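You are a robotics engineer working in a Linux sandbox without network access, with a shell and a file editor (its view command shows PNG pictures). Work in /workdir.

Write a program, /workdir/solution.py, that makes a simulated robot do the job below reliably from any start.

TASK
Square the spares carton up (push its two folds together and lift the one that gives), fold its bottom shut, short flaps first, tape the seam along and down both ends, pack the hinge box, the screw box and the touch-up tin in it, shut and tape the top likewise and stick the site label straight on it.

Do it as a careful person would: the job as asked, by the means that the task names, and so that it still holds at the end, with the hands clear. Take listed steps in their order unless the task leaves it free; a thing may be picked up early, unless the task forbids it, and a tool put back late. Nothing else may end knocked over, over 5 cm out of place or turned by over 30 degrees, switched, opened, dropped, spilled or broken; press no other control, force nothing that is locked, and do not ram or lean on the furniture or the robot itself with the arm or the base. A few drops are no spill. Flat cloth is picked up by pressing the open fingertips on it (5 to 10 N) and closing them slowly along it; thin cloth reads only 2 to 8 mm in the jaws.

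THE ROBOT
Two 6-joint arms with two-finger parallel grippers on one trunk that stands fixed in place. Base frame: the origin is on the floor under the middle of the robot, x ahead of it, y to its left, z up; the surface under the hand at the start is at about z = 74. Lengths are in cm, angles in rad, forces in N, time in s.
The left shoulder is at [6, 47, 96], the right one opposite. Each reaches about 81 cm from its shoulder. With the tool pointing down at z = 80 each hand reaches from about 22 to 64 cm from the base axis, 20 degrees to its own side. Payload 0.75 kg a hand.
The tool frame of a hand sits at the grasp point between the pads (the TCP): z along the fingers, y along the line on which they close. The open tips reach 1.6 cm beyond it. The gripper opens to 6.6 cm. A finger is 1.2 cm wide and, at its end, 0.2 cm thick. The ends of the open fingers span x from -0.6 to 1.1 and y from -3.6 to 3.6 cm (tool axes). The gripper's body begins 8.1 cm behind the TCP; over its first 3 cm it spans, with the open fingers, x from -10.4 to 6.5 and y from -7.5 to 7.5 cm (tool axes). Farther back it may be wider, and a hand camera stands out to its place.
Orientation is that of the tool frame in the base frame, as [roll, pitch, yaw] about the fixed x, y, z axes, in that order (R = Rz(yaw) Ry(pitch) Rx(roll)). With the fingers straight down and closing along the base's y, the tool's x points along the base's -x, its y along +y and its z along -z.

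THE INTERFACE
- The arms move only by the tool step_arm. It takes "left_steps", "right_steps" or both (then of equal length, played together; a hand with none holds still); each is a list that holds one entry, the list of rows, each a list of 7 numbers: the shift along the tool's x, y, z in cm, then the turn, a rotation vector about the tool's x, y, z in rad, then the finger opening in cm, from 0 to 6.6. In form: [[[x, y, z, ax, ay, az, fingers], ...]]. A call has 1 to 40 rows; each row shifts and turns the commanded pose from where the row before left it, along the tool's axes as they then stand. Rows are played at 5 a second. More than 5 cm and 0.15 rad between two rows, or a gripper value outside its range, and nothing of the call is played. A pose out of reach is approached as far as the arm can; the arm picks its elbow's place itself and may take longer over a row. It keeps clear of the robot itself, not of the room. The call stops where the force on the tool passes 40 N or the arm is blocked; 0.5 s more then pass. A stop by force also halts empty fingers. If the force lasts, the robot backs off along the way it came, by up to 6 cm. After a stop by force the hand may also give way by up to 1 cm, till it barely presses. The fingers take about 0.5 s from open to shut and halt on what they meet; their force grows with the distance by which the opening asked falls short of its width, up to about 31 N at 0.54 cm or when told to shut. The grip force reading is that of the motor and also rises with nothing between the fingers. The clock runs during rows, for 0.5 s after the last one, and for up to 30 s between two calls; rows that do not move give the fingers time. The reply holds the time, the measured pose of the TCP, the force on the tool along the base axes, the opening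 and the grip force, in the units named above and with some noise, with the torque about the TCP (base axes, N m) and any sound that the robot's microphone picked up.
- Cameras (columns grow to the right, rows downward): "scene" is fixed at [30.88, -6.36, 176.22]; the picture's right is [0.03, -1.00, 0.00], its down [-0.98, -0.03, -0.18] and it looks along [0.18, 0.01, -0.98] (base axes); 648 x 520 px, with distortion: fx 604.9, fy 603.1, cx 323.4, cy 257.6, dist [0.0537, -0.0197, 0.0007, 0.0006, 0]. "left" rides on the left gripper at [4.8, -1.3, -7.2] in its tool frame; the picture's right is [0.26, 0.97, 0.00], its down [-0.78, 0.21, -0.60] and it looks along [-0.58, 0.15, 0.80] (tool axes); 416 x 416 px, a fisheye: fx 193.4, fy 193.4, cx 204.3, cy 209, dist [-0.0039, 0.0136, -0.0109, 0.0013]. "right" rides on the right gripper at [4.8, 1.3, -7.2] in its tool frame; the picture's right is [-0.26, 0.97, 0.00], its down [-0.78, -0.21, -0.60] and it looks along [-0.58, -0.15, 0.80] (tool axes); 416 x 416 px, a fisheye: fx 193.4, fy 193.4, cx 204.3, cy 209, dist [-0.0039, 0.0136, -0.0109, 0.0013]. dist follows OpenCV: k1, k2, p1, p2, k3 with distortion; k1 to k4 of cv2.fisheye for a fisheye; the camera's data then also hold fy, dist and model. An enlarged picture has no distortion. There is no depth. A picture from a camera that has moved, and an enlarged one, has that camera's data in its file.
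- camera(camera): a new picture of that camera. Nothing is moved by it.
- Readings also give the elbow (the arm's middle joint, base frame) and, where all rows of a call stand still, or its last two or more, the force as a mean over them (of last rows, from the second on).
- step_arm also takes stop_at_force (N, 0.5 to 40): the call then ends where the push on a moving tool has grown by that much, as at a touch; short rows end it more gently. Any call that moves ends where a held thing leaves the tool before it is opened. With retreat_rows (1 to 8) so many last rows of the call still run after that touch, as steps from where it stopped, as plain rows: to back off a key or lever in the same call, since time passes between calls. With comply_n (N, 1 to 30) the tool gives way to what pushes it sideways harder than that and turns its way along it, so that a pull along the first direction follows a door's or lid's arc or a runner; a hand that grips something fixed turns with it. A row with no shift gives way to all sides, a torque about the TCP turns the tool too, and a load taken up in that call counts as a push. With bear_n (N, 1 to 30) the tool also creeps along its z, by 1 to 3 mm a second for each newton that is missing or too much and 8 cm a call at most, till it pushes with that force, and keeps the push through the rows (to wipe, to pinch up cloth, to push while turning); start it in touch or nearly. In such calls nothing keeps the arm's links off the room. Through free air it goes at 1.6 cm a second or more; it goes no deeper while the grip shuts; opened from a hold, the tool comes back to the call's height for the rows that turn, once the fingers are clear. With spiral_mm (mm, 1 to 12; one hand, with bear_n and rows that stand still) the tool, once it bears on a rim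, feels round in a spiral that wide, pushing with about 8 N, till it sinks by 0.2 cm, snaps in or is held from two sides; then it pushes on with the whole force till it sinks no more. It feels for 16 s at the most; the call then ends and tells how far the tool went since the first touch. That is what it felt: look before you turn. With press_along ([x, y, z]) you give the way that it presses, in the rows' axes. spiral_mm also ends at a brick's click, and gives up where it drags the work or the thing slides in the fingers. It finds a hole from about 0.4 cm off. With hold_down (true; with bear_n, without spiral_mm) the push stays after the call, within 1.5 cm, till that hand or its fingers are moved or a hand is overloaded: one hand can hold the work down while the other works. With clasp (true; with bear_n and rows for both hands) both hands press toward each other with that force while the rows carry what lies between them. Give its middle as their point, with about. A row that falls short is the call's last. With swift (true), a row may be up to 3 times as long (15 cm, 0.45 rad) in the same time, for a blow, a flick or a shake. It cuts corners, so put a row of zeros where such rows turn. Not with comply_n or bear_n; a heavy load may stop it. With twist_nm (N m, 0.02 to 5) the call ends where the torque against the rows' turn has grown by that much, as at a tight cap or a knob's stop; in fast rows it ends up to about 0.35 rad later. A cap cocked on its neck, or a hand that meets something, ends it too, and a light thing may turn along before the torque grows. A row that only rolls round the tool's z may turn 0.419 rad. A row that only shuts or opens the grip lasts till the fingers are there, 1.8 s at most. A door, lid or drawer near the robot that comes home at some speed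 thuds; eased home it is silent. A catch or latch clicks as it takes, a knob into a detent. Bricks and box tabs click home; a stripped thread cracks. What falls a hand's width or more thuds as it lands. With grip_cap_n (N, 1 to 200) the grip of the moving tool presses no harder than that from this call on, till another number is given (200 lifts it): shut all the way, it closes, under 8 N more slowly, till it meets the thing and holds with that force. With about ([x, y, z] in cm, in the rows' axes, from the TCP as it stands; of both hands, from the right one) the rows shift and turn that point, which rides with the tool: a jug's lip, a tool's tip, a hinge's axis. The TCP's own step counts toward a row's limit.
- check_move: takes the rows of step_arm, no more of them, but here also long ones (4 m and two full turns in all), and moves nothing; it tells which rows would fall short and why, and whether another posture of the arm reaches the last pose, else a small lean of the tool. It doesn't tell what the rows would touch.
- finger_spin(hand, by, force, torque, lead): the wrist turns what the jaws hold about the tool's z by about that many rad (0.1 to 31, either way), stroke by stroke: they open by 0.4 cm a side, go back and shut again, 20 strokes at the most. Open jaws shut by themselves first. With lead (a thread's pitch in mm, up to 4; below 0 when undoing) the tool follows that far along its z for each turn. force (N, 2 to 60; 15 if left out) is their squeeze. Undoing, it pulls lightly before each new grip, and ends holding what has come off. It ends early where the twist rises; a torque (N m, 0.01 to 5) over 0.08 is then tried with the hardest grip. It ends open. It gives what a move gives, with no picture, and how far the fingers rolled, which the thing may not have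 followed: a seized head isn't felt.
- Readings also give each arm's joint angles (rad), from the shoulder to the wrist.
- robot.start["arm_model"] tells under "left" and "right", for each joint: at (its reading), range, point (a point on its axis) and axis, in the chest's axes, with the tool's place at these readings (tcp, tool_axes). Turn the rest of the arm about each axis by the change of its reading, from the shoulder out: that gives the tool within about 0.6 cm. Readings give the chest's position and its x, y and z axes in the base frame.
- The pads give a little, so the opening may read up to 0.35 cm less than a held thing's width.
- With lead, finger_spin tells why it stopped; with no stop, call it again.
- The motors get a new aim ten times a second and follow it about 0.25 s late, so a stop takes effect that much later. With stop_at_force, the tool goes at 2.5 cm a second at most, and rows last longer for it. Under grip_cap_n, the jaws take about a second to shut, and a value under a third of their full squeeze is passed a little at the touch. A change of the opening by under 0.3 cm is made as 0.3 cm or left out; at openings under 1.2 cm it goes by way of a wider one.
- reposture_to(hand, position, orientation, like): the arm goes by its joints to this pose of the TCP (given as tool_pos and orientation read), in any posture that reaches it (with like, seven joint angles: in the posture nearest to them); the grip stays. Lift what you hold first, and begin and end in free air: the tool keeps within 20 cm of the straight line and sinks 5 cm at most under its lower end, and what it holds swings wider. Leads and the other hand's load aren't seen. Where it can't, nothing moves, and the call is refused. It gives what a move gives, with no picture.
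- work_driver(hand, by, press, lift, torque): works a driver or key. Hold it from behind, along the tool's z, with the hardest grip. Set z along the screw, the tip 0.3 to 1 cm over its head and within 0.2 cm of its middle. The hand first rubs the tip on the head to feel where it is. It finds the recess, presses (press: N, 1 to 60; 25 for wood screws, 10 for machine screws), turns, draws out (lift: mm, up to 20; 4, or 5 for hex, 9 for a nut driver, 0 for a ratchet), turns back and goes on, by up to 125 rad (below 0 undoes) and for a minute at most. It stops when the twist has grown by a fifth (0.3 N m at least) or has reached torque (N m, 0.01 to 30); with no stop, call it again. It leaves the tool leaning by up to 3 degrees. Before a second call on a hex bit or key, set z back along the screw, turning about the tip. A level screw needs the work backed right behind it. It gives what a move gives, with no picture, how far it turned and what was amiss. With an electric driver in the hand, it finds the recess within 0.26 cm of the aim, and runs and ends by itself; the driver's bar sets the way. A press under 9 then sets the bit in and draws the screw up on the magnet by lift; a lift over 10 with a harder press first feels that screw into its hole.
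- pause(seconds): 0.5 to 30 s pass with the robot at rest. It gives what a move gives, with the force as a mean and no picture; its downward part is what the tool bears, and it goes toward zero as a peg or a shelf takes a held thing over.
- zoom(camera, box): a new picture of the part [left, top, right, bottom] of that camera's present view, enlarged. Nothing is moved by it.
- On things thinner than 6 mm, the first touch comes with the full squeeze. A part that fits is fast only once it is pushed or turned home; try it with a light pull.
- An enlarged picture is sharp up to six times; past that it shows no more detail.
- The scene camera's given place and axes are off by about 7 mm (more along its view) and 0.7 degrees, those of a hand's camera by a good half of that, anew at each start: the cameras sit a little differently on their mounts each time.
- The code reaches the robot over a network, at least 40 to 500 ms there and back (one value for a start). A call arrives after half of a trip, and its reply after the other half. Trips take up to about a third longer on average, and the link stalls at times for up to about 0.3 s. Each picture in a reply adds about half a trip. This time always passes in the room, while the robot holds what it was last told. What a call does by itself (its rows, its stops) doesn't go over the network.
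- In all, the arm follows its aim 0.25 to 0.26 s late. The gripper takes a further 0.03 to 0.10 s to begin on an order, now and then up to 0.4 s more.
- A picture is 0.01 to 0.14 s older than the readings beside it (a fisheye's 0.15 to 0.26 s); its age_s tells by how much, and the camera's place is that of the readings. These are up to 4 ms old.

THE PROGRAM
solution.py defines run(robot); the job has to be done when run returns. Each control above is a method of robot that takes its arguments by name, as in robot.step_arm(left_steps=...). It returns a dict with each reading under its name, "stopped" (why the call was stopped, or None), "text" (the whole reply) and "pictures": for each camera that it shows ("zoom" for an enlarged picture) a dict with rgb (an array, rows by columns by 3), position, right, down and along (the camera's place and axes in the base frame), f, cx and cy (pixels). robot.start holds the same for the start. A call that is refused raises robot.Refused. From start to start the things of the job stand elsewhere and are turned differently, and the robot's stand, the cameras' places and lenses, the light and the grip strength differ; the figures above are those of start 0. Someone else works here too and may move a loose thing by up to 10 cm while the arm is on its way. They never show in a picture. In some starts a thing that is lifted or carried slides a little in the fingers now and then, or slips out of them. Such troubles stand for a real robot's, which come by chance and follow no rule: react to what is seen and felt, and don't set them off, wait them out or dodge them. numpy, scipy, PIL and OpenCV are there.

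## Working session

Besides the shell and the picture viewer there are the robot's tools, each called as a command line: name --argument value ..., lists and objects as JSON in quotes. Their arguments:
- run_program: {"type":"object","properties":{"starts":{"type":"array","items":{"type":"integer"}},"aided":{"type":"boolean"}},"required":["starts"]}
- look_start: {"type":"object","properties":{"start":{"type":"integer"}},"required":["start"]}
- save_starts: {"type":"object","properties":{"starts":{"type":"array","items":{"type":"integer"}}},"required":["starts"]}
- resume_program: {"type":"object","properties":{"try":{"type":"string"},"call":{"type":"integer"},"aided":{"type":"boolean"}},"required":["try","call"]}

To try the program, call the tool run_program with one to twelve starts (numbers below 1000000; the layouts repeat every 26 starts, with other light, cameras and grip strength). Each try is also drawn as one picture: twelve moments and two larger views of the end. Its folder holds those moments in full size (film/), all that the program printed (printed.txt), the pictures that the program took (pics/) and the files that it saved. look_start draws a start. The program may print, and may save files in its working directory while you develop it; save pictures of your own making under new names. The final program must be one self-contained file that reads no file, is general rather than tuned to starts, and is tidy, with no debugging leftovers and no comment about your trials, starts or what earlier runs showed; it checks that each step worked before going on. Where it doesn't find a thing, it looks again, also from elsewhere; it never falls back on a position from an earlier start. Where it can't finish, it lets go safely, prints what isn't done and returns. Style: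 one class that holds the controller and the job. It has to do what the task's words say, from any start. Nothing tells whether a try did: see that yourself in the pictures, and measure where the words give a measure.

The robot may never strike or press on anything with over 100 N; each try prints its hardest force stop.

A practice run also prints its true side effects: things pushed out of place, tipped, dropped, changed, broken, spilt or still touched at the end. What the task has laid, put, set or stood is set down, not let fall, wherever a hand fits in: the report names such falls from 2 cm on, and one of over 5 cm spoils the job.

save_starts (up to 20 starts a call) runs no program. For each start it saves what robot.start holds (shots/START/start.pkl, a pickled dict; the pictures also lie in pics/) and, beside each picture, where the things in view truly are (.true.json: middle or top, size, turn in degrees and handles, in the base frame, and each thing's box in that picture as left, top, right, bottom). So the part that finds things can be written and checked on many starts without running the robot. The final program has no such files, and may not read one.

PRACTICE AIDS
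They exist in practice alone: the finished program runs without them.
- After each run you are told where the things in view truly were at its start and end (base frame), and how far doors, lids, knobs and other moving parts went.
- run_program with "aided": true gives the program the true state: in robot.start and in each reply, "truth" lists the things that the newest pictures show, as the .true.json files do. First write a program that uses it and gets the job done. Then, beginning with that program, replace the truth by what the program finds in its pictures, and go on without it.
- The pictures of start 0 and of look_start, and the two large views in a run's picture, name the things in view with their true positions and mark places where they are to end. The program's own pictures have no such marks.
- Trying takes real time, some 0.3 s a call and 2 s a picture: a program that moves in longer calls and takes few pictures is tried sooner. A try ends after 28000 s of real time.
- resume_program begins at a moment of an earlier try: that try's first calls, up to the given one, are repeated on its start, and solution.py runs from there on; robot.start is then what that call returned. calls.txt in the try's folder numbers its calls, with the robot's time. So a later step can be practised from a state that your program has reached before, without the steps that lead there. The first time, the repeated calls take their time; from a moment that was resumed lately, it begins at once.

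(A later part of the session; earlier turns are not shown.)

```bash
cd /workdir/src && cat 25_scripts.py | head -c 29000
```

```text
# ---------------------------------------------------------------- the moves
#
# A script is a list of steps. A step holds the arguments of Packer.move. With 'free' its hand finds its own way
# to the pose; 'passes' gives points that the work passes through, 'rests' those on which it comes to stand.
# 'settle' names hands that are then in free air, 'feel' those on the table, 'holding' those with card in their jaws;
# 'sound' is what must be heard, 'load' what the hand carries from this step on.

REMARKS = ('passes', 'rests', 'holding', 'sound', 'settle', 'feel', 'load')
BLADE = np.array([0, -3.3, 1.6])  # the end of a pad of the open hand
ROLLER = np.array([14.1, -5.2, 3.1])
GUN_BALLS = np.array([(3.65, 0.9, 2.9, 6), (10.5, -2.5, 2.9, 2.9), (14.1, -5.2, 1.5, 1.4), (14.1, -5.2, 4.7, 1.4), (-13.5, -1.75, 2.8, 1.9)])
LABEL_LOAD = dict(NO_LOAD, balls=np.array([(x, -0.27 * z, z, 1.8) for z in (5, 10) for x in (-2.5, 2.5, 2 + z / 2)]))
LABEL_START = np.array([4.1, -4.2, 0])  # over which point of the lid the label's near edge hangs at first
ROLLS = (72, -72, 62, -62, 50, -50)  # how far the gun may be rolled before it is lifted
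TWISTS = (0, 5, -5, 10, -10, 15, -15)  # and how far it may be turned on the table
NEAR_GUN = ('plate', 'carton', 'leaflet')
DEEPEST = {'inverted': 135, 'upright': 127}  # how far the short flaps can be bent in
RESTING = {state: 0.56 * (angle - 9.5) for state, angle in DEEPEST.items()}  # and where they spring back to
TAILS = {'inverted': 4.3, 'upright': 3.6}  # how far down the ends the tape gun's roller goes
NEAR = {'inverted': 14, 'upright': 23}  # the gun's usual slope at the near end
PLACES = {'hinge box': (-6.7, -17), 'screw box': (6.7, 17), 'tin': (0, 0)}  # where along the seam each is packed, and the hand's roll there
DRIFT = {'inverted': np.array([0.3, -1, 3.5]), 'upright': np.zeros(3)}  # how the carton gives way while its long flaps are folded
PITCH = 19  # the lean at which the hand's cameras fit between the long flaps
FLAP_OF = {'left': 0, 'right': 1}  # the short flap next to each hand while the seam runs across


def both(make, *values):
    """The poses of both hands for each of the values."""
    return {hand: [make(hand, value) for value in values] for hand in HANDS}


def unloaded(*hands):
    return {hand: np.zeros(3) for hand in hands}


def opened(width, hands=HANDS):
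    return {hand: width for hand in hands}


def pinching(frame, along, out, lean, side=1):
    """The hand with a flap between its pads, leaning along the crease."""
    return frame @ pose([along, 0, out], axes(-Z * cos(lean) - X * sin(lean), side * X))


def nudging(rim, i, angle, along=0, lean=45, swing=0, out=6.5):
    """The hand with its fingertips on the outside of a flap."""
    R = wall(rim, i)[:3, :3] @ Rz(swing) @ axes(Y * sin(lean) - Z * cos(lean), -Y)
    return tip_at(app(flap(rim, i, angle), [along, -0.2, out]), R, (0.6 * np.clip((angle + lean - 90) / 20, -1, 1), 0, 1.6))


def at_fold(spot, hand, across, up, lean, corner=-0.6, facing=1):
    """The hand beside the lying carton, leaning away from it, with a corner of its fingertips at this place."""
    inward = -SIDE[hand] * Y
    R = axes(inward * sin(lean) - Z * cos(lean), facing * inward)
    return placed(spot) @ tip_at([-1.5, across, up], R, (facing * corner, 0, 1.6))


def flat_points(spot):
    return hull(lying([*spot[:3], 2]), 8.6, -18.8, 2)


def dragging(start, end, hands):
    """Presses on the flat carton and draws it along; it takes both hands to turn it."""
    def pressing(hand, spot, up=0):
        return tip_at(app(placed(spot), places[hand] + up * Z), axes([0.18, -0.22 * SIDE[hand], -1], -Rz(spot[2])[:, 0]))
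    places, way = {'left': (-11, 9.5, 0.9), 'right': (-2, -17, 1.3) if 'left' in hands else (0, -9, 1.3)}, np.linspace(start, end, 4)
    return [*({hand: pressing(hand, start, 5), 'jaws': {hand: 0}, 'free': True} for hand in hands),
            dict({hand: [pressing(hand, start)] * 2 for hand in hands}, push=dict.fromkeys(hands, [0 * Z, -12 * Z]), speed=6),
            dict({hand: [pressing(hand, spot) for spot in way] for hand in hands}, speed=6, passes=np.vstack([flat_points(s) for s in way[1:]])),
            dict({hand: [pressing(hand, end, up) for up in (0, 5)] for hand in hands}, push=unloaded(*hands))]


def landing(hands, jaws):
    """Sets both hands' fingertips on the table, to feel its height; hands gives their poses at a height."""
    return [dict(left=hands('left', 6), jaws={'left': jaws[0]}, free=True), dict(right=hands('right', 6), jaws={'right': jaws[1]}, free=True),
            dict(both(hands, 1), speed=8, settle=HANDS),
            dict(both(hands, 0), push=dict.fromkeys(HANDS, -12 * Z), speed=3, wait=1, feel=HANDS)]


def shifting(start, end, lean=20, facing=1):
    """Takes the flat carton by its two folds and slides it; lean and facing are the left hand's."""
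    def beside(hand, spot, away, up):
        style = (lean, -0.6, facing) if hand == 'left' else (3, -0.6, -1)
        return at_fold(spot, hand, -8.5 + SIDE[hand] * (21.6 + away), up, *style)
    way = np.linspace(start[:3], end[:3], 4)
    return landing(lambda hand, up: beside(hand, start, 1.2, up), (5, 5)) + [
        dict(both(lambda hand, up: beside(hand, start, 1.2, up), 1), push=unloaded(*HANDS), speed=5),
        dict(both(lambda hand, away: beside(hand, start, away, 0.2), 1, 0), speed=4),
        dict(push={hand: -4 * SIDE[hand] * Rz(start[2])[:, 1] for hand in HANDS}),
        dict(both(lambda hand, spot: beside(hand, spot, 0, 0.2), *way), speed=7, passes=np.vstack([flat_points(s) for s in way])),
        dict(push=unloaded(*HANDS)),
        dict(both(lambda hand, up: beside(hand, end, 1.5, up), 0.7, 7))]


def blade(spot, across, up, lean=18):
    """The right hand with the end of one pad at this place by the lying carton's right fold; its other finger is over the carton."""
    return placed(spot) @ tip_at([-1.5, across, up], axes(Y * sin(lean) - Z * cos(lean), -X), BLADE)


def arc(spot, angle, radius=16.8):
    """That pad in the groove of the right fold, as the wall under it stands at this angle."""
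    return blade(spot, -12 - radius * cos(angle), 0.4 + radius * sin(angle), np.interp(angle, (10, 90), (18, 32)))


def swinging(spot, angles, forces=(5,), brace=(0, 0), **more):
    """Swings the right fold through these angles, bearing along its wall with these forces; the left hand pushes against that and down."""
    R = Rz(spot[2])
    pushes = [R @ Rx(-angle) @ (0, force, 2.5) for angle, force in zip(angles, itertools.cycle(forces))]
    return dict(right=[arc(spot, angle) for angle in angles], push={'right': pushes, 'left': -R @ (0, *brace)}, speed=6) | more


def squeezing(spot, height):
    """Pushes the flat carton's folds together, each at the height of its crease; that of the right one is given."""
    across = Rz(spot[2])[:, 1]
    return landing(lambda hand, up: at_fold(spot, hand, 13.6, up, 20) if hand == 'left' else blade(spot, -30.7, up), (4, 6.6)) + [
        dict(right=blade(spot, -29.8, height + 0.9), push=unloaded('right'), speed=4),
        dict(right=blade(spot, -29.6, height + 0.2), speed=3, settle=['right']),
        dict(right=[blade(spot, -29.5, height), blade(spot, -28.5, height)], speed=2, steady=True, passes=flat_points(spot)),
        dict(push={'left': -12 * Z - 9 * across, 'right': 16 * across}, wait=1)]


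def levering(spot):
    """Lifts the right fold while it is still pushed."""
    return [swinging(spot, (9, 16, 25, 35), (15, 12, 8, 5), (7, 12), speed=3)]


def lowering(spot):
    """Lays the lifted fold down again."""
    return [swinging(spot, (24, 13, 4), brace=(3, 8)),
            dict(push=unloaded(*HANDS)),
            dict(left=[at_fold(spot, 'left', 14.5, up, 20) for up in (1, 7)], right=[blade(spot, -31, up) for up in (2, 7)])]


def propping(spot):
    """Takes hold of a carton that has sunk back halfway."""
    return [dict(left=at_fold(spot, 'left', 14.5, 6, 20), jaws={'left': 4}, free=True), dict(right=arc(spot, spot[3], 21), jaws={'right': 6.6}, free=True),
            dict(left=at_fold(spot, 'left', 13.4, 0, 20), right=arc(spot, spot[3], 18), speed=5, settle=['right']),
            swinging(spot, [spot[3] - 0.5], brace=(4, 5), speed=3)]


def raising(start, aside):
    """Swings the right fold up and far beyond square, as the card springs back; to have room for that, the carton is pushed aside meanwhile."""
    spot = np.r_[app(placed(start), -aside * Y)[:2], start[2]]
    home = ((spot, -24, 18), (spot, -20, 12), (spot, -15.3, 6.6), (start, -13.1, 6.8), (start, -20, 12), (start, -23, 23))
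    return [swinging(start, [max(45, start[3])], brace=(5, 0), left=at_fold(start, 'left', 13.4, 0.1, 20)),
            swinging(spot, [56], brace=(7, 0), left=at_fold(spot, 'left', 13.1, 0, 40)),
            swinging(spot, (66, 78, 90), brace=(3, 8)),
            swinging(spot, [90]),
            dict(left=[at_fold(spot, 'left', 15, 1, 40), at_fold(spot, 'left', 30, 19, 30)]),
            swinging(spot, (100, 110, 120, 130, 137), passes=app(placed(spot), [(x, y, 2) for x in np.linspace(-13.7, 13.7, 6) for y in (12, 16, 20)])),
            swinging(spot, (128, 116, 104, 92)),
            dict(right=[arc(spot, 80, 17.1), arc(spot, 70, 18), blade(spot, -21, 22, 32)], push=unloaded('right'), speed=8),
            *[dict(right=[at_fold(place, 'right', across, up, 45, 0.6) for place, across, up in home], jaws={'right': 4}, speed=10)] * (aside > 0)]


def standing_up(spot, turn, end):
    """Pinches the short bottom flaps of the lying carton and stands it on its top flaps; turn is where it turns (x, y, lift)."""
    def hands(hand, rim, angle, out=6, lean=38):
        return pinching(flap(rim, FLAP_OF[hand], angle, 93), 2.5 * SIDE[hand], out, -lean * SIDE[hand], SIDE[hand])

    def first(hand, away):
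        place = app(flap(lying(spot), FLAP_OF[hand], 0, spot[3]), [2.5 * SIDE[hand], 0, 6])
        return back(pose(place, hands(hand, square, 0)[:3, :3]), away) @ pose(R=Ry(2.5 * away))

    def turned(angle):
        x, y, yaw = np.array([turn[0], turn[1], end[2] - 90]) + max(0, 1 - angle / 45) * (middle - [turn[0], turn[1], end[2] - 90])
        height = TABLE + 2 + 13.7 * sin(angle) + 8.9 * cos(angle) + turn[2] * sin(angle)
        return pose([x, y, height], Rz(yaw) @ Ry(angle)) @ pose(-5.1 * X, np.column_stack([Y, -Z, -X]))

    middle = np.r_[app(lying(spot), -5.1 * Z)[:2], spot[2]]
    square, down = lying([*middle, 90]), placed(end, RIM['inverted'] + 0.1)
    way = [turned(angle) for angle in range(15, 91, 15)] + [shifted(down, 1.2 * Z)]
    return [dict(left=first('left', 6), jaws={'left': 3.5}, free=True), dict(right=first('right', 6), jaws={'right': 3.5}, free=True),
            dict(both(first, 0), speed=6),
            dict(jaws=opened(0), wait=3, grip_cap_n=200, holding=HANDS),
            dict(both(lambda hand, rim: hands(hand, rim, -10), turned(0)), speed=5),
            dict(both(lambda hand, rim: hands(hand, rim, -20), *way), speed=10, passes=np.vstack([hull(rim, 8.6, -18.8) for rim in way])),
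            dict(both(lambda hand, angle: hands(hand, down, angle), -20, -5), speed=4, rests=footprint(end)),
            dict(jaws=opened(4), wait=3),
            dict(both(lambda hand, out: hands(hand, down, -5, out, 22), 11.5))]


def squaring(spot, aside):
    """All that is done to the carton where it lies, and a centimetre's play for the left hand, which works at full stretch."""
    return [dict(left=at_fold(spot, 'left', 12.6, -0.5, 20), free=True), *squeezing(spot, 1), *levering(spot),
            *raising(np.r_[spot, 35], max(0, float(aside))), *standing_up(np.r_[spot, 76], (38, -2, 0), (40, -2, 90))[:5]]


def creasing(state, spot):
    """Bends both short flaps in so far that they stay nearly shut; it takes the pads' grip to keep the tube from shearing."""
    def hands(hand, angle):
        side, pitch = SIDE[hand], np.interp(angle, (70, 115), (0, PITCH))
        R = wall(rim, FLAP_OF[hand], spot[3])[:3, :3] @ Rx(np.interp(angle, (0, 90), (12, 20)))
        return tip_at(app(flap(rim, FLAP_OF[hand], angle, spot[3]), [-1.4 * side * pitch / PITCH, -0.2, 6.8]),
                      R @ axes(-side * X * sin(pitch) - Z * cos(pitch), side * X), (0, 2 * side, 1.6))

    def bending(angles):
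        return {hand: [flap(rim, FLAP_OF[hand], angle)[:3, 1] * np.interp(angle, (first, 20, 135), (0, 3, 8)) for angle in angles] for hand in HANDS}
    rim, first = placed(spot, RIM[state]), min(5, *np.r_[spot, 0, 0][4:6]) - 13
    down, up = np.linspace(first, DEEPEST[state], 11), np.linspace(DEEPEST[state] - 15, 50, 5)
    return [dict(left=back(hands('left', first), 6), jaws={'left': 4}, free=True), dict(right=back(hands('right', first), 6), jaws={'right': 4}, free=True),
            dict(both(hands, *down), push=bending(down), speed=10),
            dict(both(hands, *up), push=bending([70, 20, first]), speed=10),
            dict(both(lambda hand, away: back(hands(hand, 50), away), 7))]


def carrying(state, start, end, lift):
    """Moves the carton by its upright long flaps."""
    def hands(hand, spot, up=0.0, away=0):
        return back(pinching(flap(placed(spot, RIM[state] + up), 2 + (hand == 'left'), 0), 4, 6.5, 35 if hand == 'left' else 10), away)
    way, bottom = np.linspace(start[:3], end[:3], 5), TABLE - RIM[state]
    return [dict(left=hands('left', start, 0, 6), jaws={'left': 4}, free=True), dict(right=hands('right', start, 0, 6), jaws={'right': 4}, free=True),
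            dict(both(hands, start), speed=8),
            dict(jaws=opened(0), wait=3, grip_cap_n=200, holding=HANDS),
            dict(both(lambda hand, spot: hands(hand, spot, lift), *way), speed=10,
                 passes=np.vstack([hull(placed(spot, RIM[state]), 8.6, bottom) for spot in way[1:]])),
            dict(both(lambda hand, spot: hands(hand, spot, 0.1), end), speed=4, rests=footprint(end)),
            dict(jaws=opened(3.5), wait=3),
            dict(both(lambda hand, away: hands(hand, end, 0, away), 6))]


def tucking(rim, rest):
    """The right hand's spread fingers hold both short flaps down while the left hand folds the left long flap over them."""
    def pinch(angle):
        return pinching(flap(rim, 3, angle), 9.5, 6.3, 65)

    def wedge(up, across=-2, lean=12):
        return rim @ tip_at([0, across, up], axes(-Z * cos(lean) - Y * sin(lean), Y))
    flare = (8.95 - 8.6 * sin(rest)) / math.tan(math.radians(21))
    return [dict(left=back(pinch(0), 6), jaws={'left': 4}, free=True), dict(right=wedge(10, 0), jaws={'right': 3.5}, free=True),
            dict(left=pinch(0), speed=8),
            dict(jaws={'left': 0}, wait=3, grip_cap_n=200, holding=['left']),
            dict(right=[wedge(4), wedge(8.6 * cos(rest) - 0.4 - flare)], speed=8),
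            dict(jaws={'right': 6.6}, wait=4),
            dict(right=wedge(-flare - 1.2), speed=3),
            dict(left=[pinch(angle) for angle in (11, 22, 33)], push={'left': -5 * Z}, speed=5, holding=['left']),
            dict(jaws={'right': 3}, push={'left': -2.5 * Z}, wait=2),
            dict(right=[wedge(-1.5, 0.5, 4), wedge(11, 1.5)], speed=10),
            dict(right=nudging(rim, 2, -25, 1, out=9), jaws={'right': 0}, free=True),
            dict(left=[pinch(angle) for angle in (46, 59, 71)], push={'left': -2.5 * Z}, speed=6),
            dict(left=[pinch(angle) for angle in (55, 40)], push=unloaded('left'), speed=6),
            dict(jaws={'left': 3}, wait=3),
            dict(left=back(pinch(40), 6))]


def closing(rim, lean=45, swing=0):
    """Folds both long flaps down and leaves the left hand's spread fingers holding them; lean and swing are the right hand's."""
    def left(*angles):
        return [nudging(rim, 3, angle, swing=35) for angle in angles]

    def right(*angles):
        return [nudging(rim, 2, angle, 1, lean, swing) for angle in angles]

    def backing(away):
        return shifted(nudging(rim, 2, 0, 1, lean, swing, -1.2), away * across)

    def straddle(angle):
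        return tip_at(app(flap(rim, 3, angle), [5, -0.3, 6.3]) + 2.45 * across, rim[:3, :3] @ axes(-X - Z, -Z), (0.6, 0, 1.6))
    across = rim[:3, 1]
    return [dict(left=left(-5)[0], jaws={'left': 0}, free=True), dict(right=backing(3), jaws={'right': 0}, free=True),
            dict(left=left(15, 30, 45, 60, 75, 90), right=[backing(1), backing(0)], speed=6),
            dict(push={'left': -22 * Z}),
            dict(right=[backing(1.5), *right(-12, 3)], speed=8),
            dict(right=right(20, 35, 50, 65, 80, 90), speed=6,
                 push={'right': [-a * across - b * Z for a, b in ((6, 2), (6, 4), (5, 6), (3, 8), (1, 9), (0, 18))],
                       'left': [a * across - 22 * Z for a in (3, 3, 3, 2, 0, 0)]}),
            dict(left=left(75, 60, 35, 15), push=unloaded('left'), speed=8),
            dict(left=[shifted(left(15)[0], 4 * Z), shifted(straddle(30), 6 * Z), straddle(30)], jaws={'left': 4.6}),
            dict(left=[straddle(angle) for angle in (50, 65, 80, 90)], speed=6,
                 push={'left': [a * across - b * Z for a, b in ((1, 1), (2, 4), (1, 8), (0, 12))]}),
            dict(right=back(right(90)[0], 8), push={'right': 0 * Z, 'left': -26 * Z})]


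def taping(state, spot, grip, far, near, swing=0):
    """Rolls the gun up the far end, along the seam and down the near end; the left hand keeps the carton still.

    Far and near are its slopes at the two ends. It has to lie well back there, or the push would prise the jaws open.
    Swing brings the wrist nearer at the far end.
    """
    def roller(along, up, slope, tilt=0):
        R = Rz(np.interp(along, (-11, -5), (-swing, 0))) @ Rx(tilt) @ axes(Y, -X * cos(slope) - Z * sin(slope))
        return rim @ tip_at([along, 0, up], R, ROLLER) @ grip

    def lifted(*marks):
        return dict(right=[roller(*mark) for mark in marks], push=unloaded('right'), speed=6)

    def pressed(force, marks, sound='rip'):
        return [dict(right=roller(*mark), push={'right': rim[:3, :3] @ force}, speed=5, sound=sound) for mark in marks]

    def seam(first, last):
        return pressed(-8 * Z, [(min(cell + 0.4, 1.06 * cell + 0.6), 1.3, 79 - cell) for cell in range(first, last + 1, 2)])

    def end(along, depth):
        slope = max(min(near, 15), near - 3 * (TAILS[state] - depth))
        return along, -depth, slope, np.clip(1.3 * (slope - 15), 0, 16)
    rim = placed(spot, RIM[state])
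    hold = nudging(rim, 3, 90, 3, 52, 10, 2.5)
    return [dict(right=roller(-16, -5, far - 12), free=True, load=gun_load(grip)),
            dict(lifted((-14.4, -TAILS[state] - 0.4, far - 3)), settle=['right']),
            *pressed(7 * X, [(-13.6, up, far) for up in (-TAILS[state] - 0.2, -2, -0.3)]),
            lifted((-13.9, -0.3, far - 2), (-14, 2.2, far - 14), (-12.4, 2.5, 105), (-11.2, 2.4, 90)),
            *seam(-11, -3),
            dict(push=unloaded('left')),
            dict(left=back(hold, 5), jaws={'left': 0}, free=True), dict(left=hold, speed=8),
            dict(push={'left': -26 * Z}),
            *seam(-1, 11),
            lifted((11.7, 1.9, 67), (14.4, 2, 35), end(14.6, 0.6)),
            *pressed(-7 * X, [end(13.6, depth) for depth in (0.6, 2.2)]), *pressed(-7 * X, [end(13.6, TAILS[state])], ''),
            dict(lifted(end(13.9, TAILS[state]), (17, -2, 42), (21, 0, 55), (19, 4, 62)), sound='snap'),
            dict(push=unloaded('left')), dict(left=back(hold, 7))]


def gun_grip(turn=0):
    """The hand on the gun's handle, close to the roll, in the gun's frame."""
    return pose(HANDLE, Rz(turn) @ Rx(180))


def tipped(spot, roll, up=0):
    """The gun rolled on to its edge and drawn within reach. Lifted flat, it would swing nose down between the pads."""
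    way = (shoulder('right') - placed(spot)[:3, 3]) * [1, 1, 0]
    step = abs(sin(roll)) * (6.1 * Z + max(0, norm(way) - 44) * unit(way)) + up * Z
    return shifted(placed(spot) @ pose((HANDLE - Rx(roll) @ HANDLE) * Y, Rx(roll)), step)


def fetching(spot, turn, roll):
    """The right hand takes the gun, rolls it on to its edge and lifts it."""
    grip = gun_grip(turn)
    return [dict(right=tipped(spot, 0, 10) @ grip, jaws={'right': 5.5}, free=True), dict(right=tipped(spot, 0, 6) @ grip, speed=8, settle=['right']),
            dict(right=tipped(spot, 0) @ grip, speed=8, stop_at_force=18),
            dict(jaws={'right': 0}, wait=3, grip_cap_n=200),
            dict(right=[tipped(spot, share * roll) @ grip for share in (0.25, 0.5, 0.75, 1)] + [tipped(spot, roll, 8) @ grip], speed=8, load=gun_load(grip))]


def returning(spot, grip, roll):
    """Lays the gun down where it was."""
    up = max(0, HANDLE[2] - grip[2, 3])
    return [dict(right=tipped(spot, roll, 8) @ grip, free=True),
            dict(right=[tipped(spot, share * roll, up + 0.3) @ grip for share in (1, 0.75, 0.5, 0.25, 0)], speed=8),
            dict(right=tipped(spot, 0, up) @ grip, load=NO_LOAD),
            dict(jaws={'right': 3.8}, wait=3),
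            dict(right=tipped(spot, 0, 10) @ grip)]


def gun_load(grip):
    held = inv(grip)
    return {'balls': carried(held, GUN_BALLS), 'point': app(held, ROLLER), 'weight': 3.5, 'middle': app(held, [2, 0, 2.9]), 'dip': 0.4}


def taking(name, spot, hold, draw, tilt):
    """The left hand takes one of the goods with this hold and lifts it, after drawing it aside. Tilted, it reaches farther."""
    T = placed(spot, TABLE + abs(tilt) / 30) @ hold @ pose(tilt / 64 * Y, Rx(tilt))
    box = np.array(list(itertools.product(np.linspace(-0.5, 0.5, 5), (-0.5, 0.5), (0.5, 1)))) * GOODS[name]
    return [dict(left=shifted(T, 9 * Z), jaws={'left': 6.6}, free=True), dict(left=shifted(T, 4.5 * Z), speed=8, settle=['left']),
            dict(left=T, speed=8, stop_at_force=18),
            dict(jaws={'left': 0}, wait=6, grip_cap_n=15),
            dict(left=[shifted(T, draw + 0.6 * Z), shifted(T, draw + 8 * Z)], speed=10, passes=app(placed(spot), box) + draw + 2 * Z)]


def goods_hold(along, turn, pitch):
    return pose(R=Rz(turn)) @ pose([along, 0, 2.4], axes(X * sin(pitch) - Z * cos(pitch), -X))


def goods_load(name, hold):
    length, width, height = GOODS[name]
    balls = np.array([(x, 0, height / 2, 0.58 * width) for x in np.linspace(width - length, length - width, 3) / 2])
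    return dict(NO_LOAD, balls=carried(inv(hold), balls), weight=1.5)


def setting_down(way, width):
    """The left hand lowers what it holds through these poses, lets go and goes back the same way."""
    return [dict(left=way[0], free=True), dict(left=way[1:-1], speed=10), dict(left=way[-1], speed=4),
            dict(left=way[-1], jaws={'left': width + 1.1}, wait=3, load=NO_LOAD),
            dict(left=[back(way[-1], 3), *way[-3::-1]], speed=10)]


def parking(name, spot, hold):
    return setting_down([placed(spot, TABLE + up) @ hold for up in (8, 5, 2, 0.15)], GOODS[name][1])


def packing(name, spot, height=2.4):
    """Lowers one of the goods, held at this height over its bottom, between the upright flaps."""
    def hand(share, up):
        along, roll = np.multiply(PLACES[name], share)
        place = [along, -1.4, up + height * cos(roll) + GOODS[name][1] / 2 * abs(sin(roll))]
        return placed(spot, TABLE + 1) @ pose(place, Ry(-roll) @ Rz(-90) @ axes(X * sin(PITCH) - Z * cos(PITCH), -X))
    return setting_down([hand(0, 20), hand(0.3, 12), hand(0.9, 6), hand(1, 2), hand(1, 0)], GOODS[name][1])


def drawing(start, end):
    """The right hand presses on the lid of the taped carton and draws it along."""
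    def hand(spot, up):
        return placed(spot, RIM['upright']) @ tip_at([0, -1.5, up], axes(-Z * cos(12) - Y * sin(12), Y), (0.6, 0, 1.6))
    return [dict(right=hand(start, 4), jaws={'right': 6.6}, free=True),
            dict(right=[hand(start, 0)] * 2, push={'right': [0 * Z, -18 * Z]}, speed=6),
            dict(right=hand(end, 0), speed=5, passes=hull(placed(end), 10.4, 0), rests=footprint(end) - 2 * X),
            dict(right=[hand(end, up) for up in (0, 5)], push=unloaded('right'))]


def label_grip(turn=-15):
    """The left hand on the end of the label, turned by so much, in a frame at that end with x away from the label."""
    return pose(R=Rz(180) @ Ry(20 / cos(turn))) @ tip_at(1.6 * X, Rz(turn) @ axes(X, Y))


def peeling(spot, grip):
    """The left hand takes the label by the end that overhangs its feeder and draws it off."""
    def hand(away, up, short=0):
        return back(placed(spot, LABEL_HEIGHT) @ pose([-6.05 - away, 0, 0.55 + up], Rz(180)) @ grip, short)
    return [dict(left=hand(0, 0, 7), jaws={'left': 2.6}, free=True), dict(left=hand(0, 0, 2), speed=5, settle=['left']), dict(left=hand(0, 0), speed=4),
            dict(jaws={'left': 0}, wait=3, grip_cap_n=200),
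            dict(left=[hand(2, 0.3), hand(5, 0.8), hand(9, 2), hand(12, 5)], speed=6),
            dict(left=hand(12, 14), speed=8, load=LABEL_LOAD)]


def clasping(hand, pivot, roll, slope, away=0.0, twist=0):
    """The hand against a long wall of the shut carton, which is rolled about the line between the hands."""
    inward = SIDE[hand] * Y
    R = Ry(twist) @ axes(inward * cos(slope) - Z * sin(slope), Z)
    return pivot @ pose(R=Ry(roll)) @ tip_at(-inward * (8.9 + away + 0.6 * abs(sin(slope))), R)


def sliding(start, end):
    """Slides the shut, inverted carton between both hands; along its seam it follows them only while it turns."""
    def hands(hand, spot, away=0):
        pivot = placed(spot, RIM['inverted'] - 6) @ pose(4 * SIDE[hand] * X)
        return clasping(hand, pivot, *((np.clip(180 - spot[2], 0, 25), 55) if hand == 'left' else (0, 35)), away)
    way = np.linspace(start[:3], end[:3], 3)
    way[1, 2] = min(way[1, 2], end[2] - 12)
    return [dict(left=hands('left', start, 3), jaws={'left': 5.5}, free=True), dict(right=hands('right', start, 3), jaws={'right': 5.5}, free=True),
            dict(both(hands, *way), speed=5, passes=hull(placed(end), 18.8, 0), rests=footprint(end)),
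            dict(both(lambda hand, away: hands(hand, end, away), 3))]


def flipping(start, end):
    """Clasps the inverted carton by its long walls, at its centre of mass, and turns it over in the air.

    The hands are crossed, so that all four fingertips bear and the carton cannot swing between two of them.
    """
    def hands(hand, frame, roll=0, away=0):
        twist = -45 * SIDE[hand]
        return clasping(hand, frame, roll, 8 * cos(roll + twist), away, twist)
    pivot, high, rolls = placed(start, RIM['inverted'] - 6.5), placed(end, 94), range(0, 181, 15)
    swept = [hull(high @ pose(R=Ry(roll)) @ pose(6.5 * Z), 0, -18.8) for roll in rolls[::2]]
    return [dict(left=hands('left', pivot, 0, 2.5), jaws={'left': 5.5}, free=True), dict(right=hands('right', pivot, 0, 2.5), jaws={'right': 5.5}, free=True),
            dict(both(hands, pivot), speed=5),
            dict(push={hand: 11 * SIDE[hand] * pivot[:3, 1] for hand in HANDS}),
            dict(both(hands, shifted(pivot, 3.3 * Z)), speed=8),
            dict(both(lambda hand, roll: hands(hand, high, roll), *rolls), speed=10, passes=np.vstack(swept)),
            dict(both(lambda hand, height: hands(hand, placed(end, height), 180), 84, 80.7), speed=6,
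                 rests=footprint(end), passes=hull(placed(end), 19, 0)),
            dict(push=unloaded(*HANDS)),
            dict(both(lambda hand, away: hands(hand, placed(end, 82), 180, away), 3), speed=6)]


def on_label(rim, along, across, up=0.0):
    """The right hand with its fingertips on the label."""
    return rim @ tip_at([along, LABEL_START[1] + across, up], axes(-Z * cos(33) - Y * sin(33), Y), (0.6, 0, 1.6))


def dabbing(rim, places):
    """Presses on the label at each of these places and stays on the last; rubbing would drag the carton along."""
    marks = [(*place, *mark) for place in places for mark in ((1.2, 0), (0, 0), (0, 12), (0, 12), (0, 0), (1.2, 0))][:-2]
    return dict(right=[on_label(rim, *mark[:3]) for mark in marks], push={'right': [-mark[3] * Z for mark in marks]}, speed=7)


def labelling(rim, grip):
    """Lays the label on the lid, far end first, and lets go while the right hand holds it down."""
    def lay(along, up):
        return rim @ pose(LABEL_START + [along, 0, up]) @ grip
    return [dict(left=lay(0, 11), free=True), dict(left=lay(0, 7.8), speed=6),
            dict(left=[lay(0, 5.5), lay(1, 3.5), lay(1.6, 1.2)], speed=4),
            dict(right=on_label(rim, -3.8, 0, 5), jaws={'right': 1.7}, free=True), dabbing(rim, [(-3.8, 0), (0, 0)]),
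            dict(left=lay(1.6, 1.8), jaws={'left': 1.4}, wait=2, load=NO_LOAD),
            dict(left=lay(5, 1.8), speed=2), dict(left=[lay(7, 3), lay(9, 8)], speed=6),
            dict(right=[on_label(rim, 0, 0, up) for up in (0, 3)], push=unloaded('right'), speed=7)]


def smoothing(rim):
    """Presses the rest of the label down."""
    places = [(3.8, 0), (3.8, 2.5), (0, 2.5), (-3.8, 2.5), (-3.8, -2.5), (0, -2.5), (3.8, -2.5)]
    return [dict(right=on_label(rim, 0, 0, 3), jaws={'right': 1.7}, free=True), dabbing(rim, places),
            dict(right=[on_label(rim, *places[-1], up) for up in (0, 8)], pus
```

```bash
cd /workdir/src && cat 30_vision.py 40_motion.py
```

```text
# ---------------------------------------------------------------- pictures

def camera_pose(picture):
    R = Rotation.from_matrix(np.column_stack([picture['right'], picture['down'], picture['along']]))
    return pose(picture['position'], R.as_matrix())


def project(picture, eye, points):
    """The pixels at which a camera at the pose eye sees these points."""
    d = (np.asarray(points, float) - eye[:3, 3]) @ eye[:3, :3]
    x, y, z = d[..., 0], d[..., 1], d[..., 2]
    if picture.get('model') == 'fisheye':
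        r = np.hypot(x, y) + 1e-9
        angle = np.arctan2(r, z)
        scale = angle * np.polyval([*picture['dist'][::-1], 1], np.minimum(angle, 1.3) ** 2) / r
        x, y = x * scale, y * scale
    else:
        x, y = x / z, y / z
        k1, k2, p1, p2, k3 = picture.get('dist', np.zeros(5))
        r2 = np.minimum(x * x + y * y, 1.5)
        scale = 1 + r2 * (k1 + r2 * (k2 + r2 * k3))
        x, y = x * scale + 2 * p1 * x * y + p2 * (r2 + 2 * x * x), y * scale + 2 * p2 * x * y + p1 * (r2 + 2 * y * y)
    return np.stack([picture['cx'] + picture['f'] * x, picture['cy'] + picture.get('fy', picture['f']) * y], axis=-1)


def sample(image, pixels):
    """The image's values at these pixels, 0 outside it."""
    pixels = np.float32(pixels)
    return cv2.remap(image, pixels[..., 0], pixels[..., 1], cv2.INTER_LINEAR)


def grid(xs, ys, z):
    return np.stack([*np.meshgrid(xs, ys, indexing='ij'), np.full((len(xs), len(ys)), float(z))], axis=-1)


def ramp(value, low, high):
    return np.clip((value - low) / (high - low), 0, 1)


def table_grey(picture):
    points = grid(np.arange(36, 75), np.arange(-62, 40), TABLE)
    rgb = sample(picture['rgb'], project(picture, camera_pose(picture), points)).reshape(-1, 3) + 1.0
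    light = rgb.mean(axis=1)
    plain = (np.abs(rgb[:, 0] - rgb[:, 2]) < 0.34 * light) & (light > 0.55 * np.percentile(light[light > 2], 80))
    return np.float32(np.median(rgb[plain], axis=0))


def colours(view, pixels):
    """How well a view fits each of the things' colours at these pixels, from 0 to 1."""
    values = sample(view['image'], pixels)
    rgb, known = values[..., :3], values[..., 3]
    r, g, b = rgb.transpose(2, 0, 1) + 0.03
    warm, rosy, light = (r - b) / (r + b), (r - g) / (r + g), rgb.mean(axis=2)
    card = ramp(warm, 0.12, 0.22) * ramp(warm, 0.56, 0.48) * ramp(rosy, 0.24, 0.18) * ramp(light, 0.1, 0.2)
    return {'card': card, 'face': card * ramp(light, 0.45, 0.75), 'lit card': ramp(warm, 0.12, 0.22) * ramp(light, 0.33, 0.55),
            'tape': ramp(warm, 0.38, 0.5),
            'orange': ramp(warm, 0.42, 0.55) * ramp(rosy, 0.42, 0.34),
            'red': ramp(rosy, 0.04, 0.14) * ramp(rosy / np.maximum(warm, 0.01), 0.6, 0.8),
            'blue': ramp(warm, -0.04, -0.16) * ramp(light, 0.15, 0.3),
            'green': ramp(rosy, -0.03, -0.08) * ramp(g - b, 0, 0.04),
            'white': ramp(light, 0.95, 1.25) * ramp(np.abs(warm), 0.2, 0.1),
            'pale': ramp(light, 0.55, 1.05),
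            'plain': ramp(light, 0.45, 0.7) * ramp(warm, 0.26, 0.12),
            'paper': ramp(light + 3 * warm, 0.8, 1.4) * ramp(warm, 0.25, 0.15),
            'dark': ramp(light, 0.7, 0.5) * ramp(np.abs(warm), 0.3, 0.2) * known,
            'known': known, 'rgb': rgb}


def balanced(picture, grey):
    """The picture in shares of the table's grey, with a fourth channel that tells where it shows anything."""
    rgb = cv2.GaussianBlur(np.float32(picture['rgb']), (0, 0), 0.7) / grey
    rows, columns = np.indices(rgb.shape[:2])
    known = (np.hypot(columns - picture['cx'], rows - picture['cy']) < 195) | (picture.get('model') != 'fisheye')
    return np.dstack([rgb, np.float32(known)])


def cast(origin, points, parts):
    """The colour that each ray from the origin through the points meets first, '' for none."""
    depth, first = np.full(points.shape[:-1], np.inf), np.full(points.shape[:-1], -1)
    for i, (_, frame, half, rounded) in enumerate(parts):
        start, way = app(inv(frame), origin) / half, (points - origin) @ frame[:3, :3] / half + 1e-9
        ends = (-1 - start) / way, (1 - start) / way
        near, far = np.minimum(*ends).max(axis=-1), np.maximum(*ends).min(axis=-1)
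        hit = (0 < near) & (near < far) & (near < depth)
        if rounded:
            hit &= norm((start + near[..., None] * way)[..., :2]) < 1
        depth[hit], first[hit] = near[hit], i
    return np.array([p[0] for p in parts] + [''])[first]


def hidden(origin, points, balls):
    """Whether one of the balls lies between the origin and each point."""
    way, covered = points - origin, np.zeros(points.shape[:-1], bool)
    distance = norm(way)
    for to, radius in zip(balls[:, :3] - origin, balls[:, 3]):
        along = way @ to / distance
        covered |= (along > math.sqrt(max(0, to @ to - radius ** 2))) & (along < distance + 1)
    return covered


def edge_points(half, rounded):
    """Points along a part's edges and the edges' directions, in its own frame and in half sizes."""
    if rounded:
        angles = np.linspace(0, 2 * math.pi, 32, endpoint=False)
        c, s = np.cos(angles), np.sin(angles)
        return np.column_stack([c, s, np.ones(32)]), np.column_stack([-s, c, np.zeros(32)])
    points, directions = [], []
    for axis in np.flatnonzero(half > 0.5):
        steps = np.linspace(-1, 1, int(5 * math.sqrt(half[axis])) + 4)[1:-1]
        for corner, step in itertools.product(itertools.product((-1, 1), repeat=2), steps):
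            if half[2] > 0.05 or corner[1] > 0:
                points.append(np.insert(np.array(corner, float), axis, step))
                directions.append(np.eye(3)[axis])
    return np.array(points), np.array(directions)


def placed_points(parts, index, local):
    frames, halves = (np.array([p[k] for p in parts])[index] for k in (1, 2))
    return np.einsum('nij,nj->ni', frames[:, :3, :3], local * halves) + frames[:, :3, 3]


def outline(view, eye, parts, reach):
    """Matches the outlines of a thing's colours with edges up to reach (cm) away in the picture.

    Gives the parts' numbers, points in their frames, the pixels found for them and the edges' normals there.
    """
    picture, origin = view['picture'], eye[:3, 3]
    marks = [(i, *edge_points(p[2], p[3])) for i, p in enumerate(parts) if p[0] in TRACED]
    index = np.concatenate([[i] * len(points) for i, points, _ in marks])
    local, directions = (np.vstack([m[k] for m in marks]) for k in (1, 2))
    points, colour = placed_points(parts, index, local), np.array([p[0] for p in parts])[index]
    directions = placed_points(parts, index, local + directions) - points
    directions /= norm(directions)[:, None]
    side = np.cross(directions, points - origin)
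    side /= norm(side)[:, None] + 1e-9
    pixel = norm(points - origin) / picture['f']
    offsets = np.column_stack([-2.5 * pixel, -0.2 * pixel, 0.2 * pixel, 2.5 * pixel])
    seen = cast(origin, points[:, None] + offsets[..., None] * side[:, None], parts)
    own = seen == colour[:, None]
    side[own[:, 3]] *= -1
    at = project(picture, eye, points)
    keep = (own[:, 0] == own[:, 1]) & (own[:, 1] != own[:, 2]) & (own[:, 2] == own[:, 3]) & (seen != 'any').all(axis=1)
    keep &= (colour != 'pale') | (seen == 'dark').any(axis=1)
    keep &= (sample(view['image'], at[None])[0, :, 3] > 0.9) & ~hidden(origin, points, view['arms'])
    if not keep.any():
        return index[keep], local[keep], at[keep], at[keep], 0
    index, local, points, colour, directions, side, at = (a[keep] for a in (index, local, points, colour, directions, side, at))
    normal = (project(picture, eye, points + 0.05 * directions) - at)[:, ::-1] * [1, -1]
    normal *= np.sign(((project(picture, eye, points + 0.05 * side) - at) * normal).sum(axis=1, keepdims=True)) / norm(normal)[:, None]
    span = np.maximum(reach / pixel[keep], 1.5)[:, None]
    steps = np.arange(-math.ceil(span.max()) - 3, math.ceil(span.max()) + 3.1, 0.5)
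    maps = colours(view, at[:, None] + steps[:, None] * normal[:, None])
    fits, dark, known = sum(maps[c] * (colour == c)[:, None] for c in set(colour)), maps['dark'], maps['known']
    drop = (fits[:, :-12] + fits[:, 3:-9] - fits[:, 9:-3] - fits[:, 12:]) / 2 * (known[:, 12:] > 0.9) * (np.abs(steps[6:-6]) <= span)
    trusted = (colour == 'pale') | (colour == 'card') & ~hidden(origin, points, view['arms'] * [1, 1, 1, 1.8])
    drop *= (np.minimum(dark[:, 12:], dark[:, 9:-3]) < 0.5) | trusted[:, None]
    best = (drop - 0.15 * np.abs(steps[6:-6]) / span).argmax(axis=1)
    found = at + steps[6:-6][best][:, None] * normal
    profile = sample(view['image'], found[:, None] + np.linspace(-2.5, 2.5, 11)[:, None] * normal[:, None])[..., :3]
    contrast = profile[:, :1] - profile[:, -1:]
    share = np.clip(((profile - profile[:, -1:]) * contrast).sum(axis=2) / ((contrast ** 2).sum(axis=2) + 1e-6), 0, 1)
    found += ((share.sum(axis=1) - 0.5) / 2 - 2.5)[:, None] * normal
    good = drop[np.arange(len(best)), best] > 0.35
    return index[good], local[good], found[good], normal[good], len(good)


TRACED = ('card', 'face', 'red', 'blue', 'green', 'pale', 'plain')

ERROR_SPREAD = (np.repeat([0.7, 1.2, 0.012], [2, 1, 3]),  # of the scene camera's place and axes
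                np.repeat([0.04, 0.4, 0.006, 0.001, 0.3, 0.5, 0.006], [6, 3, 2, 1, 2, 1, 3]))  # of an arm's joints, footing, camera
NUDGE = 0.001


def spread(spot):
    """How far each value of a spot may be off; a carton with all its flaps shut has a fixed shape."""
    return np.array([3, 3, 10, 1.5, 0.1, 0.1, 0.1, 0.1] if min(spot[4:], default=0) > 89 else [3.0, 3, 10, 6, 15, 15, 15, 15])[:len(spot)]


def nudges(spreads):
    return np.vstack([0 * spreads, NUDGE * np.diag(spreads)])


class Packer:
    """Drives the two soft arms in true space, looks at the work and does the job."""

    def __init__(self, robot):
        self.robot, self.now = robot, robot.start
        self.errors = {'left': np.zeros(18), 'right': np.zeros(18), 'scene': np.zeros(6), 'known': np.zeros(6)}
        self.q = {h: self.joints(h) for h in HANDS}
        self.sent = {h: pose(self.reading(h)[:3, 3], DOWN) for h in HANDS}
        self.jaw = {h: 6.6 for h in HANDS}
        self.trail = {h: np.zeros(6) for h in HANDS}
        self.push = {h: np.zeros(3) for h in HANDS}
        self.load = {h: NO_LOAD for h in HANDS}
        self.obstacles, self.planned = dict(STAND), {}
        self.grey, self.spots, self.stations = {}, {}, {}
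        self.edges, self.zone, self.grip_on_gun, self.grip_on_label = None, np.zeros((0, 4)), None, None
        self.state, self.possible, self.in_hand, self.latest, self.heard = 'flat', (), None, [], []
        self.rest, self.random = dict.fromkeys(HANDS, REST), np.random.default_rng(0)

    # ------------------------------------------------------------ readings

    def call(self, name, **arguments):
        try:
            reply = getattr(self.robot, name)(**arguments)
        except self.robot.Refused as refusal:
            raise RuntimeError(f'{name} was refused: {refusal}')
        if 'left_tool_pos' in reply:
            self.now = reply
        self.heard += re.findall(r'\w+', ' '.join(re.findall('heard: (.*)', reply['text'])))
        return reply

    def reading(self, hand):
        return pose(self.now[hand + '_tool_pos'], Rotation.from_euler('xyz', self.now[hand + '_orientation']).as_matrix())

    def motors(self, hand):
        rough = np.delete(self.now[hand + '_joint angles'], 2)
        return ik_near(hand, self.reading(hand), rough)[0] if abs(rough[4]) > 0.1 and rough[2] > 0.3 else rough

    def joints(self, hand):
        return self.motors(hand) + self.errors[hand][:6]

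    def place(self, hand, q):
        return footing(hand, self.errors[hand]) @ fk(hand, q)

    def tool(self, hand):
        return self.place(hand, self.joints(hand))

    def aim(self, hand):
        return self.place(hand, self.q[hand])

    def width(self, hand):
        return self.now[hand + '_gripper_width']

    # ------------------------------------------------------------ moving

    def room(self, hand, q):
        """How far the nearest joint is from its stop."""
        motors = q - self.errors[hand][:6]
        return min((motors - LIMITS[:, 0]).min(), (LIMITS[:, 1] - motors).min())

    def posture(self, hand, T, flipped=False, near=None):
        T = inv(footing(hand, self.errors[hand])) @ T
        q, spare = ik(hand, T, flipped) if near is None else ik_near(hand, T, near)
        if spare < 0.3 or self.room(hand, q) < 0.03:
            raise RuntimeError(f'the {hand} hand cannot reach {T[:3, 3].round()}')
        return q

    def rows(self, keys, pushes, speed):
        """For each hand, rows of joint angles and push that run through its key poses (straight) or key postures."""
        paths = {h: [np.r_[self.q[h], self.push[h]]] for h in keys}
        for i in range(max(map(len, keys.values()))):
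            count, excess = 1, 2
            while excess > 1.001:
                parts, excess = {}, 0
                for h in keys:
                    goal, q, push = keys[h][min(i, len(keys[h]) - 1)], paths[h][-1][:6], paths[h][-1][6:]
                    qs = [q]
                    for t in np.arange(1, count + 1) / count:
                        qs.append(q + (goal - q) * t if goal.ndim == 1 else self.posture(h, blend(self.place(h, q), goal, t), near=qs[-1]))
                    final = fk(h, qs[-1])[:3, :3].T @ pushes[h][min(i, len(pushes[h]) - 1)] if h in pushes else push
                    parts[h] = np.hstack([qs, np.linspace(push, final, count + 1)])[1:]
                    excess = max(excess, norm(final - push) / count / 2.5)
                    for a, b in zip(qs, qs[1:]):
                        step, turn = apart(fk(h, a), fk(h, b))
                        excess = max(excess, step / min(speed / 5, 3.8), turn / min(speed / 60, 0.115), np.abs(b - a).max() / 0.2)
                if count > 300:
                    raise RuntimeError('a path runs through a singular posture')
                count = max(count + 1, math.ceil(count * excess))
            for h in keys:
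                paths[h] += list(parts[h])
        return paths

    def order(self, hand, row, change):
        """The pose to ask for so that the soft arm comes to rest at the row's joint angles with the row's push."""
        q, load = row[:6], self.load[hand]
        self.trail[hand] = np.clip(self.trail[hand] + change[:6] / 0.003, -1, 1)
        down = TRAIL_DOWN + np.eye(6)[1] * 0.028 * max(0.0, math.sin(q[1] + CRANK + 0.1))
        friction = self.trail[hand] * np.where(self.trail[hand] > 0, TRAIL_UP, down)
        bend = give(hand, q, row[6:], load['point']) + give(hand, q, load['weight'] * fk(hand, q)[2, :3], load['middle'])
        return fk(hand, q - self.errors[hand][:6] + bend + friction)

    def move(self, left=None, right=None, speed=18.0, jaws=None, push=None, wait=0, steady=False, **options):
        """Moves through poses or postures; push gives the force that each hand is to exert at each of them.

        A steady move does not help the joints over their friction where they turn back, as that makes the hand hop.
        """
        keys = {h: [k] if isinstance(k, np.ndarray) else list(k) for h, k in zip(HANDS, (left, right)) if k is not None}
        pushes = {h: np.atleast_2d(force) for h, force in (push or {}).items()}
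        for h in [*(jaws or {}), *pushes]:
            keys.setdefault(h, [self.q[h]])
        paths = {h: path + path[-1:] * wait for h, path in self.rows(keys, pushes, speed).items()}
        self.jaw.update(jaws or {})
        total = min(map(len, paths.values())) - 1
        for first in range(0, total, 40):
            last = min(total, first + 40)
            orders, steps = {h: [self.sent[h]] for h in paths}, {h + '_steps': [[]] for h in paths}
            for (h, path), i in itertools.product(paths.items(), range(first, last)):
                A, B = orders[h][-1], self.order(h, path[i + 1], (path[i + 1] - path[i]) * (not steady))
                step, turn = apart(A, B)
                orders[h].append(blend(A, B, 1 / max(1, step / 4.95, turn / 0.149)))
                D = inv(A) @ orders[h][-1]
                steps[h + '_steps'][0].append(np.r_[D[:3, 3], rotvec(D[:3, :3]), self.jaw[h]].tolist())
            reply = self.call('step_arm', **steps, **options)
            if reply['stopped'] or 'out of reach' in reply['text']:
                self.catch_up(reply['text'], orders)
                raise RuntimeError('a move ended early: ' + (reply['stopped'] or 'out of reach'))
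            for h, path in paths.items():
                self.sent[h], self.q[h], self.push[h] = orders[h][-1], path[last][:6], path[last][6:]

    def catch_up(self, text, orders):
        """Finds out where the commands stand after a call that ended early."""
        for h in HANDS:
            here = self.reading(h)
            if 'now the measured one' in text:
                self.sent[h] = here
            elif h in orders:
                way = [blend(A, B, t) for A, B in zip(orders[h], orders[h][1:]) for t in np.linspace(0, 1, 11)]
                self.sent[h] = min(way, key=lambda T: np.dot(apart(T, here), (1, 3)))
            else:
                continue
            self.q[h], self.push[h] = self.joints(h), np.zeros(3)

    def grip(self, hands, width, **options):
        self.move(jaws={h: width for h in hands}, wait=3, **options)

    def relax(self, *hands):
        self.move(push={h: np.zeros(3) for h in hands})

    def settle(self, *hands):
        """In free air: takes what the hands are off their aim out of the moves that follow."""
        for h in hands:
            self.sent[h] = self.reading(h) @ inv(fk(h, self.q[h] - self.errors[h][:6])) @ self.sent[h]

    def reposture(self, hand, q):
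        """Goes by the joints, as a wrist has to in order to flip over."""
        motors = q - self.errors[hand][:6]
        T = fk(hand, motors)
        reply = self.call('reposture_to', hand=hand, position=T[:3, 3].tolist(), like=np.insert(motors, 2, 0).tolist(),
                          orientation=Rotation.from_matrix(T[:3, :3]).as_euler('xyz').tolist())
        if reply['stopped']:
            self.catch_up(reply['text'], {hand: [self.reading(hand)] * 2})
            raise RuntimeError('a move ended early: ' + reply['stopped'])
        self.sent[hand], self.q[hand] = T, q

    # ------------------------------------------------------------ finding a free way

    def balls(self, hand, q, jaw=None, load=None):
        T, elbow, wrist = links(hand, q)
        own = np.vstack([hand_balls(hand, self.jaw[hand] if jaw is None else jaw), (load or self.load[hand])['balls']])
        forearm = np.column_stack([np.linspace(wrist, elbow, 8), np.full(8, 3.6)])
        return carried(footing(hand, self.errors[hand]), np.vstack([carried(T, own), forearm]))

    def route(self, hand, goal, jaw, margin=2.5):
        """Postures up to the goal that keep clear of everything known, less so only near a tight start or end."""
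        start, other = self.q[hand], self.balls(OTHER[hand], self.q[OTHER[hand]])
        low, high = LIMITS.T + self.errors[hand][:6] + [[0.1], [-0.1]]
        (low if goal[4] > 0 else high)[4] = math.copysign(0.25, goal[4])

        def body(q):
            return self.balls(hand, q, jaw)

        def distances(balls):
            return np.array([gap_between(balls, other)] + [gap(balls, o) for o in self.obstacles.values()])

        def dip(q):
            return abs(fk(hand, q)[2, 2])

        load, ends = self.load[hand], [(body(q), distances(body(q)) - 0.25) for q in (start, goal)]
        steepest, weakest = max(load['dip'], dip(start) + 0.04, dip(goal) + 0.04), min(0, strength(hand, start, load['weight']))

        def free(q):
            balls = body(q)
            need = np.min([slack + 0.2 * norm((balls - end)[:, :3]).max() for end, slack in ends], axis=0)
            return np.all(distances(balls) >= np.minimum(need, margin)) and strength(hand, q, load['weight']) > weakest and dip(q) <= steepest

        def clear(a, b):
            count = math.ceil((norm((body(a) - body(b))[:, :3]).max() + 5 * np.abs(a - b).max()) / 1.5) + 1
            return all(free(a + (b - a) * i / count) for i in sorted(range(1, count + 1), key=lambda i: i * 0.618 % 1))

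        def tree(q):
            T = fk(hand, q)
            ways = [[q]]
            for step in (-4 * T[:3, 2], -8 * T[:3, 2], 6 * Z, 12 * Z, 22 * Z, 8 * Z - 5 * T[:3, 2],
                         8 * unit(shoulder(hand) - T[:3, 3]) - 8 * T[:3, 2]):
                out, spare = ik_near(hand, shifted(T, step), q)
                if spare > 1 and np.all(out > low) and np.all(out < high) and clear(q, out):
                    ways.append([q, out])
            return ways

        def shortcut(way):
            if len(way) == 1:
                return []
            i = next(i for i in range(len(way) - 1, 0, -1) if i == 1 or clear(way[0], way[i]))
            return [way[i]] + shortcut(way[i:])

        if clear(start, goal):
            return [goal]
        trees, random = (tree(start), tree(goal)), self.random
        for a, b in sorted(itertools.product(*trees), key=lambda pair: np.abs(pair[0][-1] - pair[1][-1]) @ SWEEP):
            if clear(a[-1], b[-1]):
                return shortcut(a + b[::-1])
        for i in range(1500):
            aim = np.clip(start + random.random() * (goal - start) + random.normal(0, 0.25 + i / 1500, 6), low, high)
            way = min(trees[i % 2], key=lambda w: np.abs(w[-1] - aim) @ SWEEP)
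            new = way[-1] + (aim - way[-1]) * min(1, 25 / (np.abs(way[-1] - aim) @ SWEEP))
            if clear(way[-1], new):
                trees[i % 2].append(way + [new])
                for rest in sorted(trees[1 - i % 2], key=lambda w: np.abs(w[-1] - new) @ SWEEP)[:2]:
                    if clear(new, rest[-1]):
                        return shortcut((way + [new] + rest[::-1])[::-1 if i % 2 else 1])
        raise RuntimeError(f'no free way for the {hand} hand')

    def travel(self, hand, goal, jaw=None, **options):
        """Goes through free air to a pose or posture, round all that is known."""
        goal = goal if goal.ndim == 1 else self.posture(hand, goal)
        jaw = self.jaw[hand] if jaw is None else jaw
        if goal[4] * self.q[hand][4] < 0:
            roll, bend = (goal + self.q[hand])[[3, 5]] / 2, 0.3 * np.sign(goal[4])
            self.travel(hand, np.array([0.35, -0.6, 2.1, roll[0], -bend, roll[1]]), jaw)
            self.reposture(hand, np.array([0.35, -0.6, 2.1, roll[0], bend, roll[1]]))
        self.move(**{hand: self.route(hand, goal, max(jaw, self.jaw[hand]))}, jaws={hand: jaw}, wait=1, **options)
        self.settle(hand)
```

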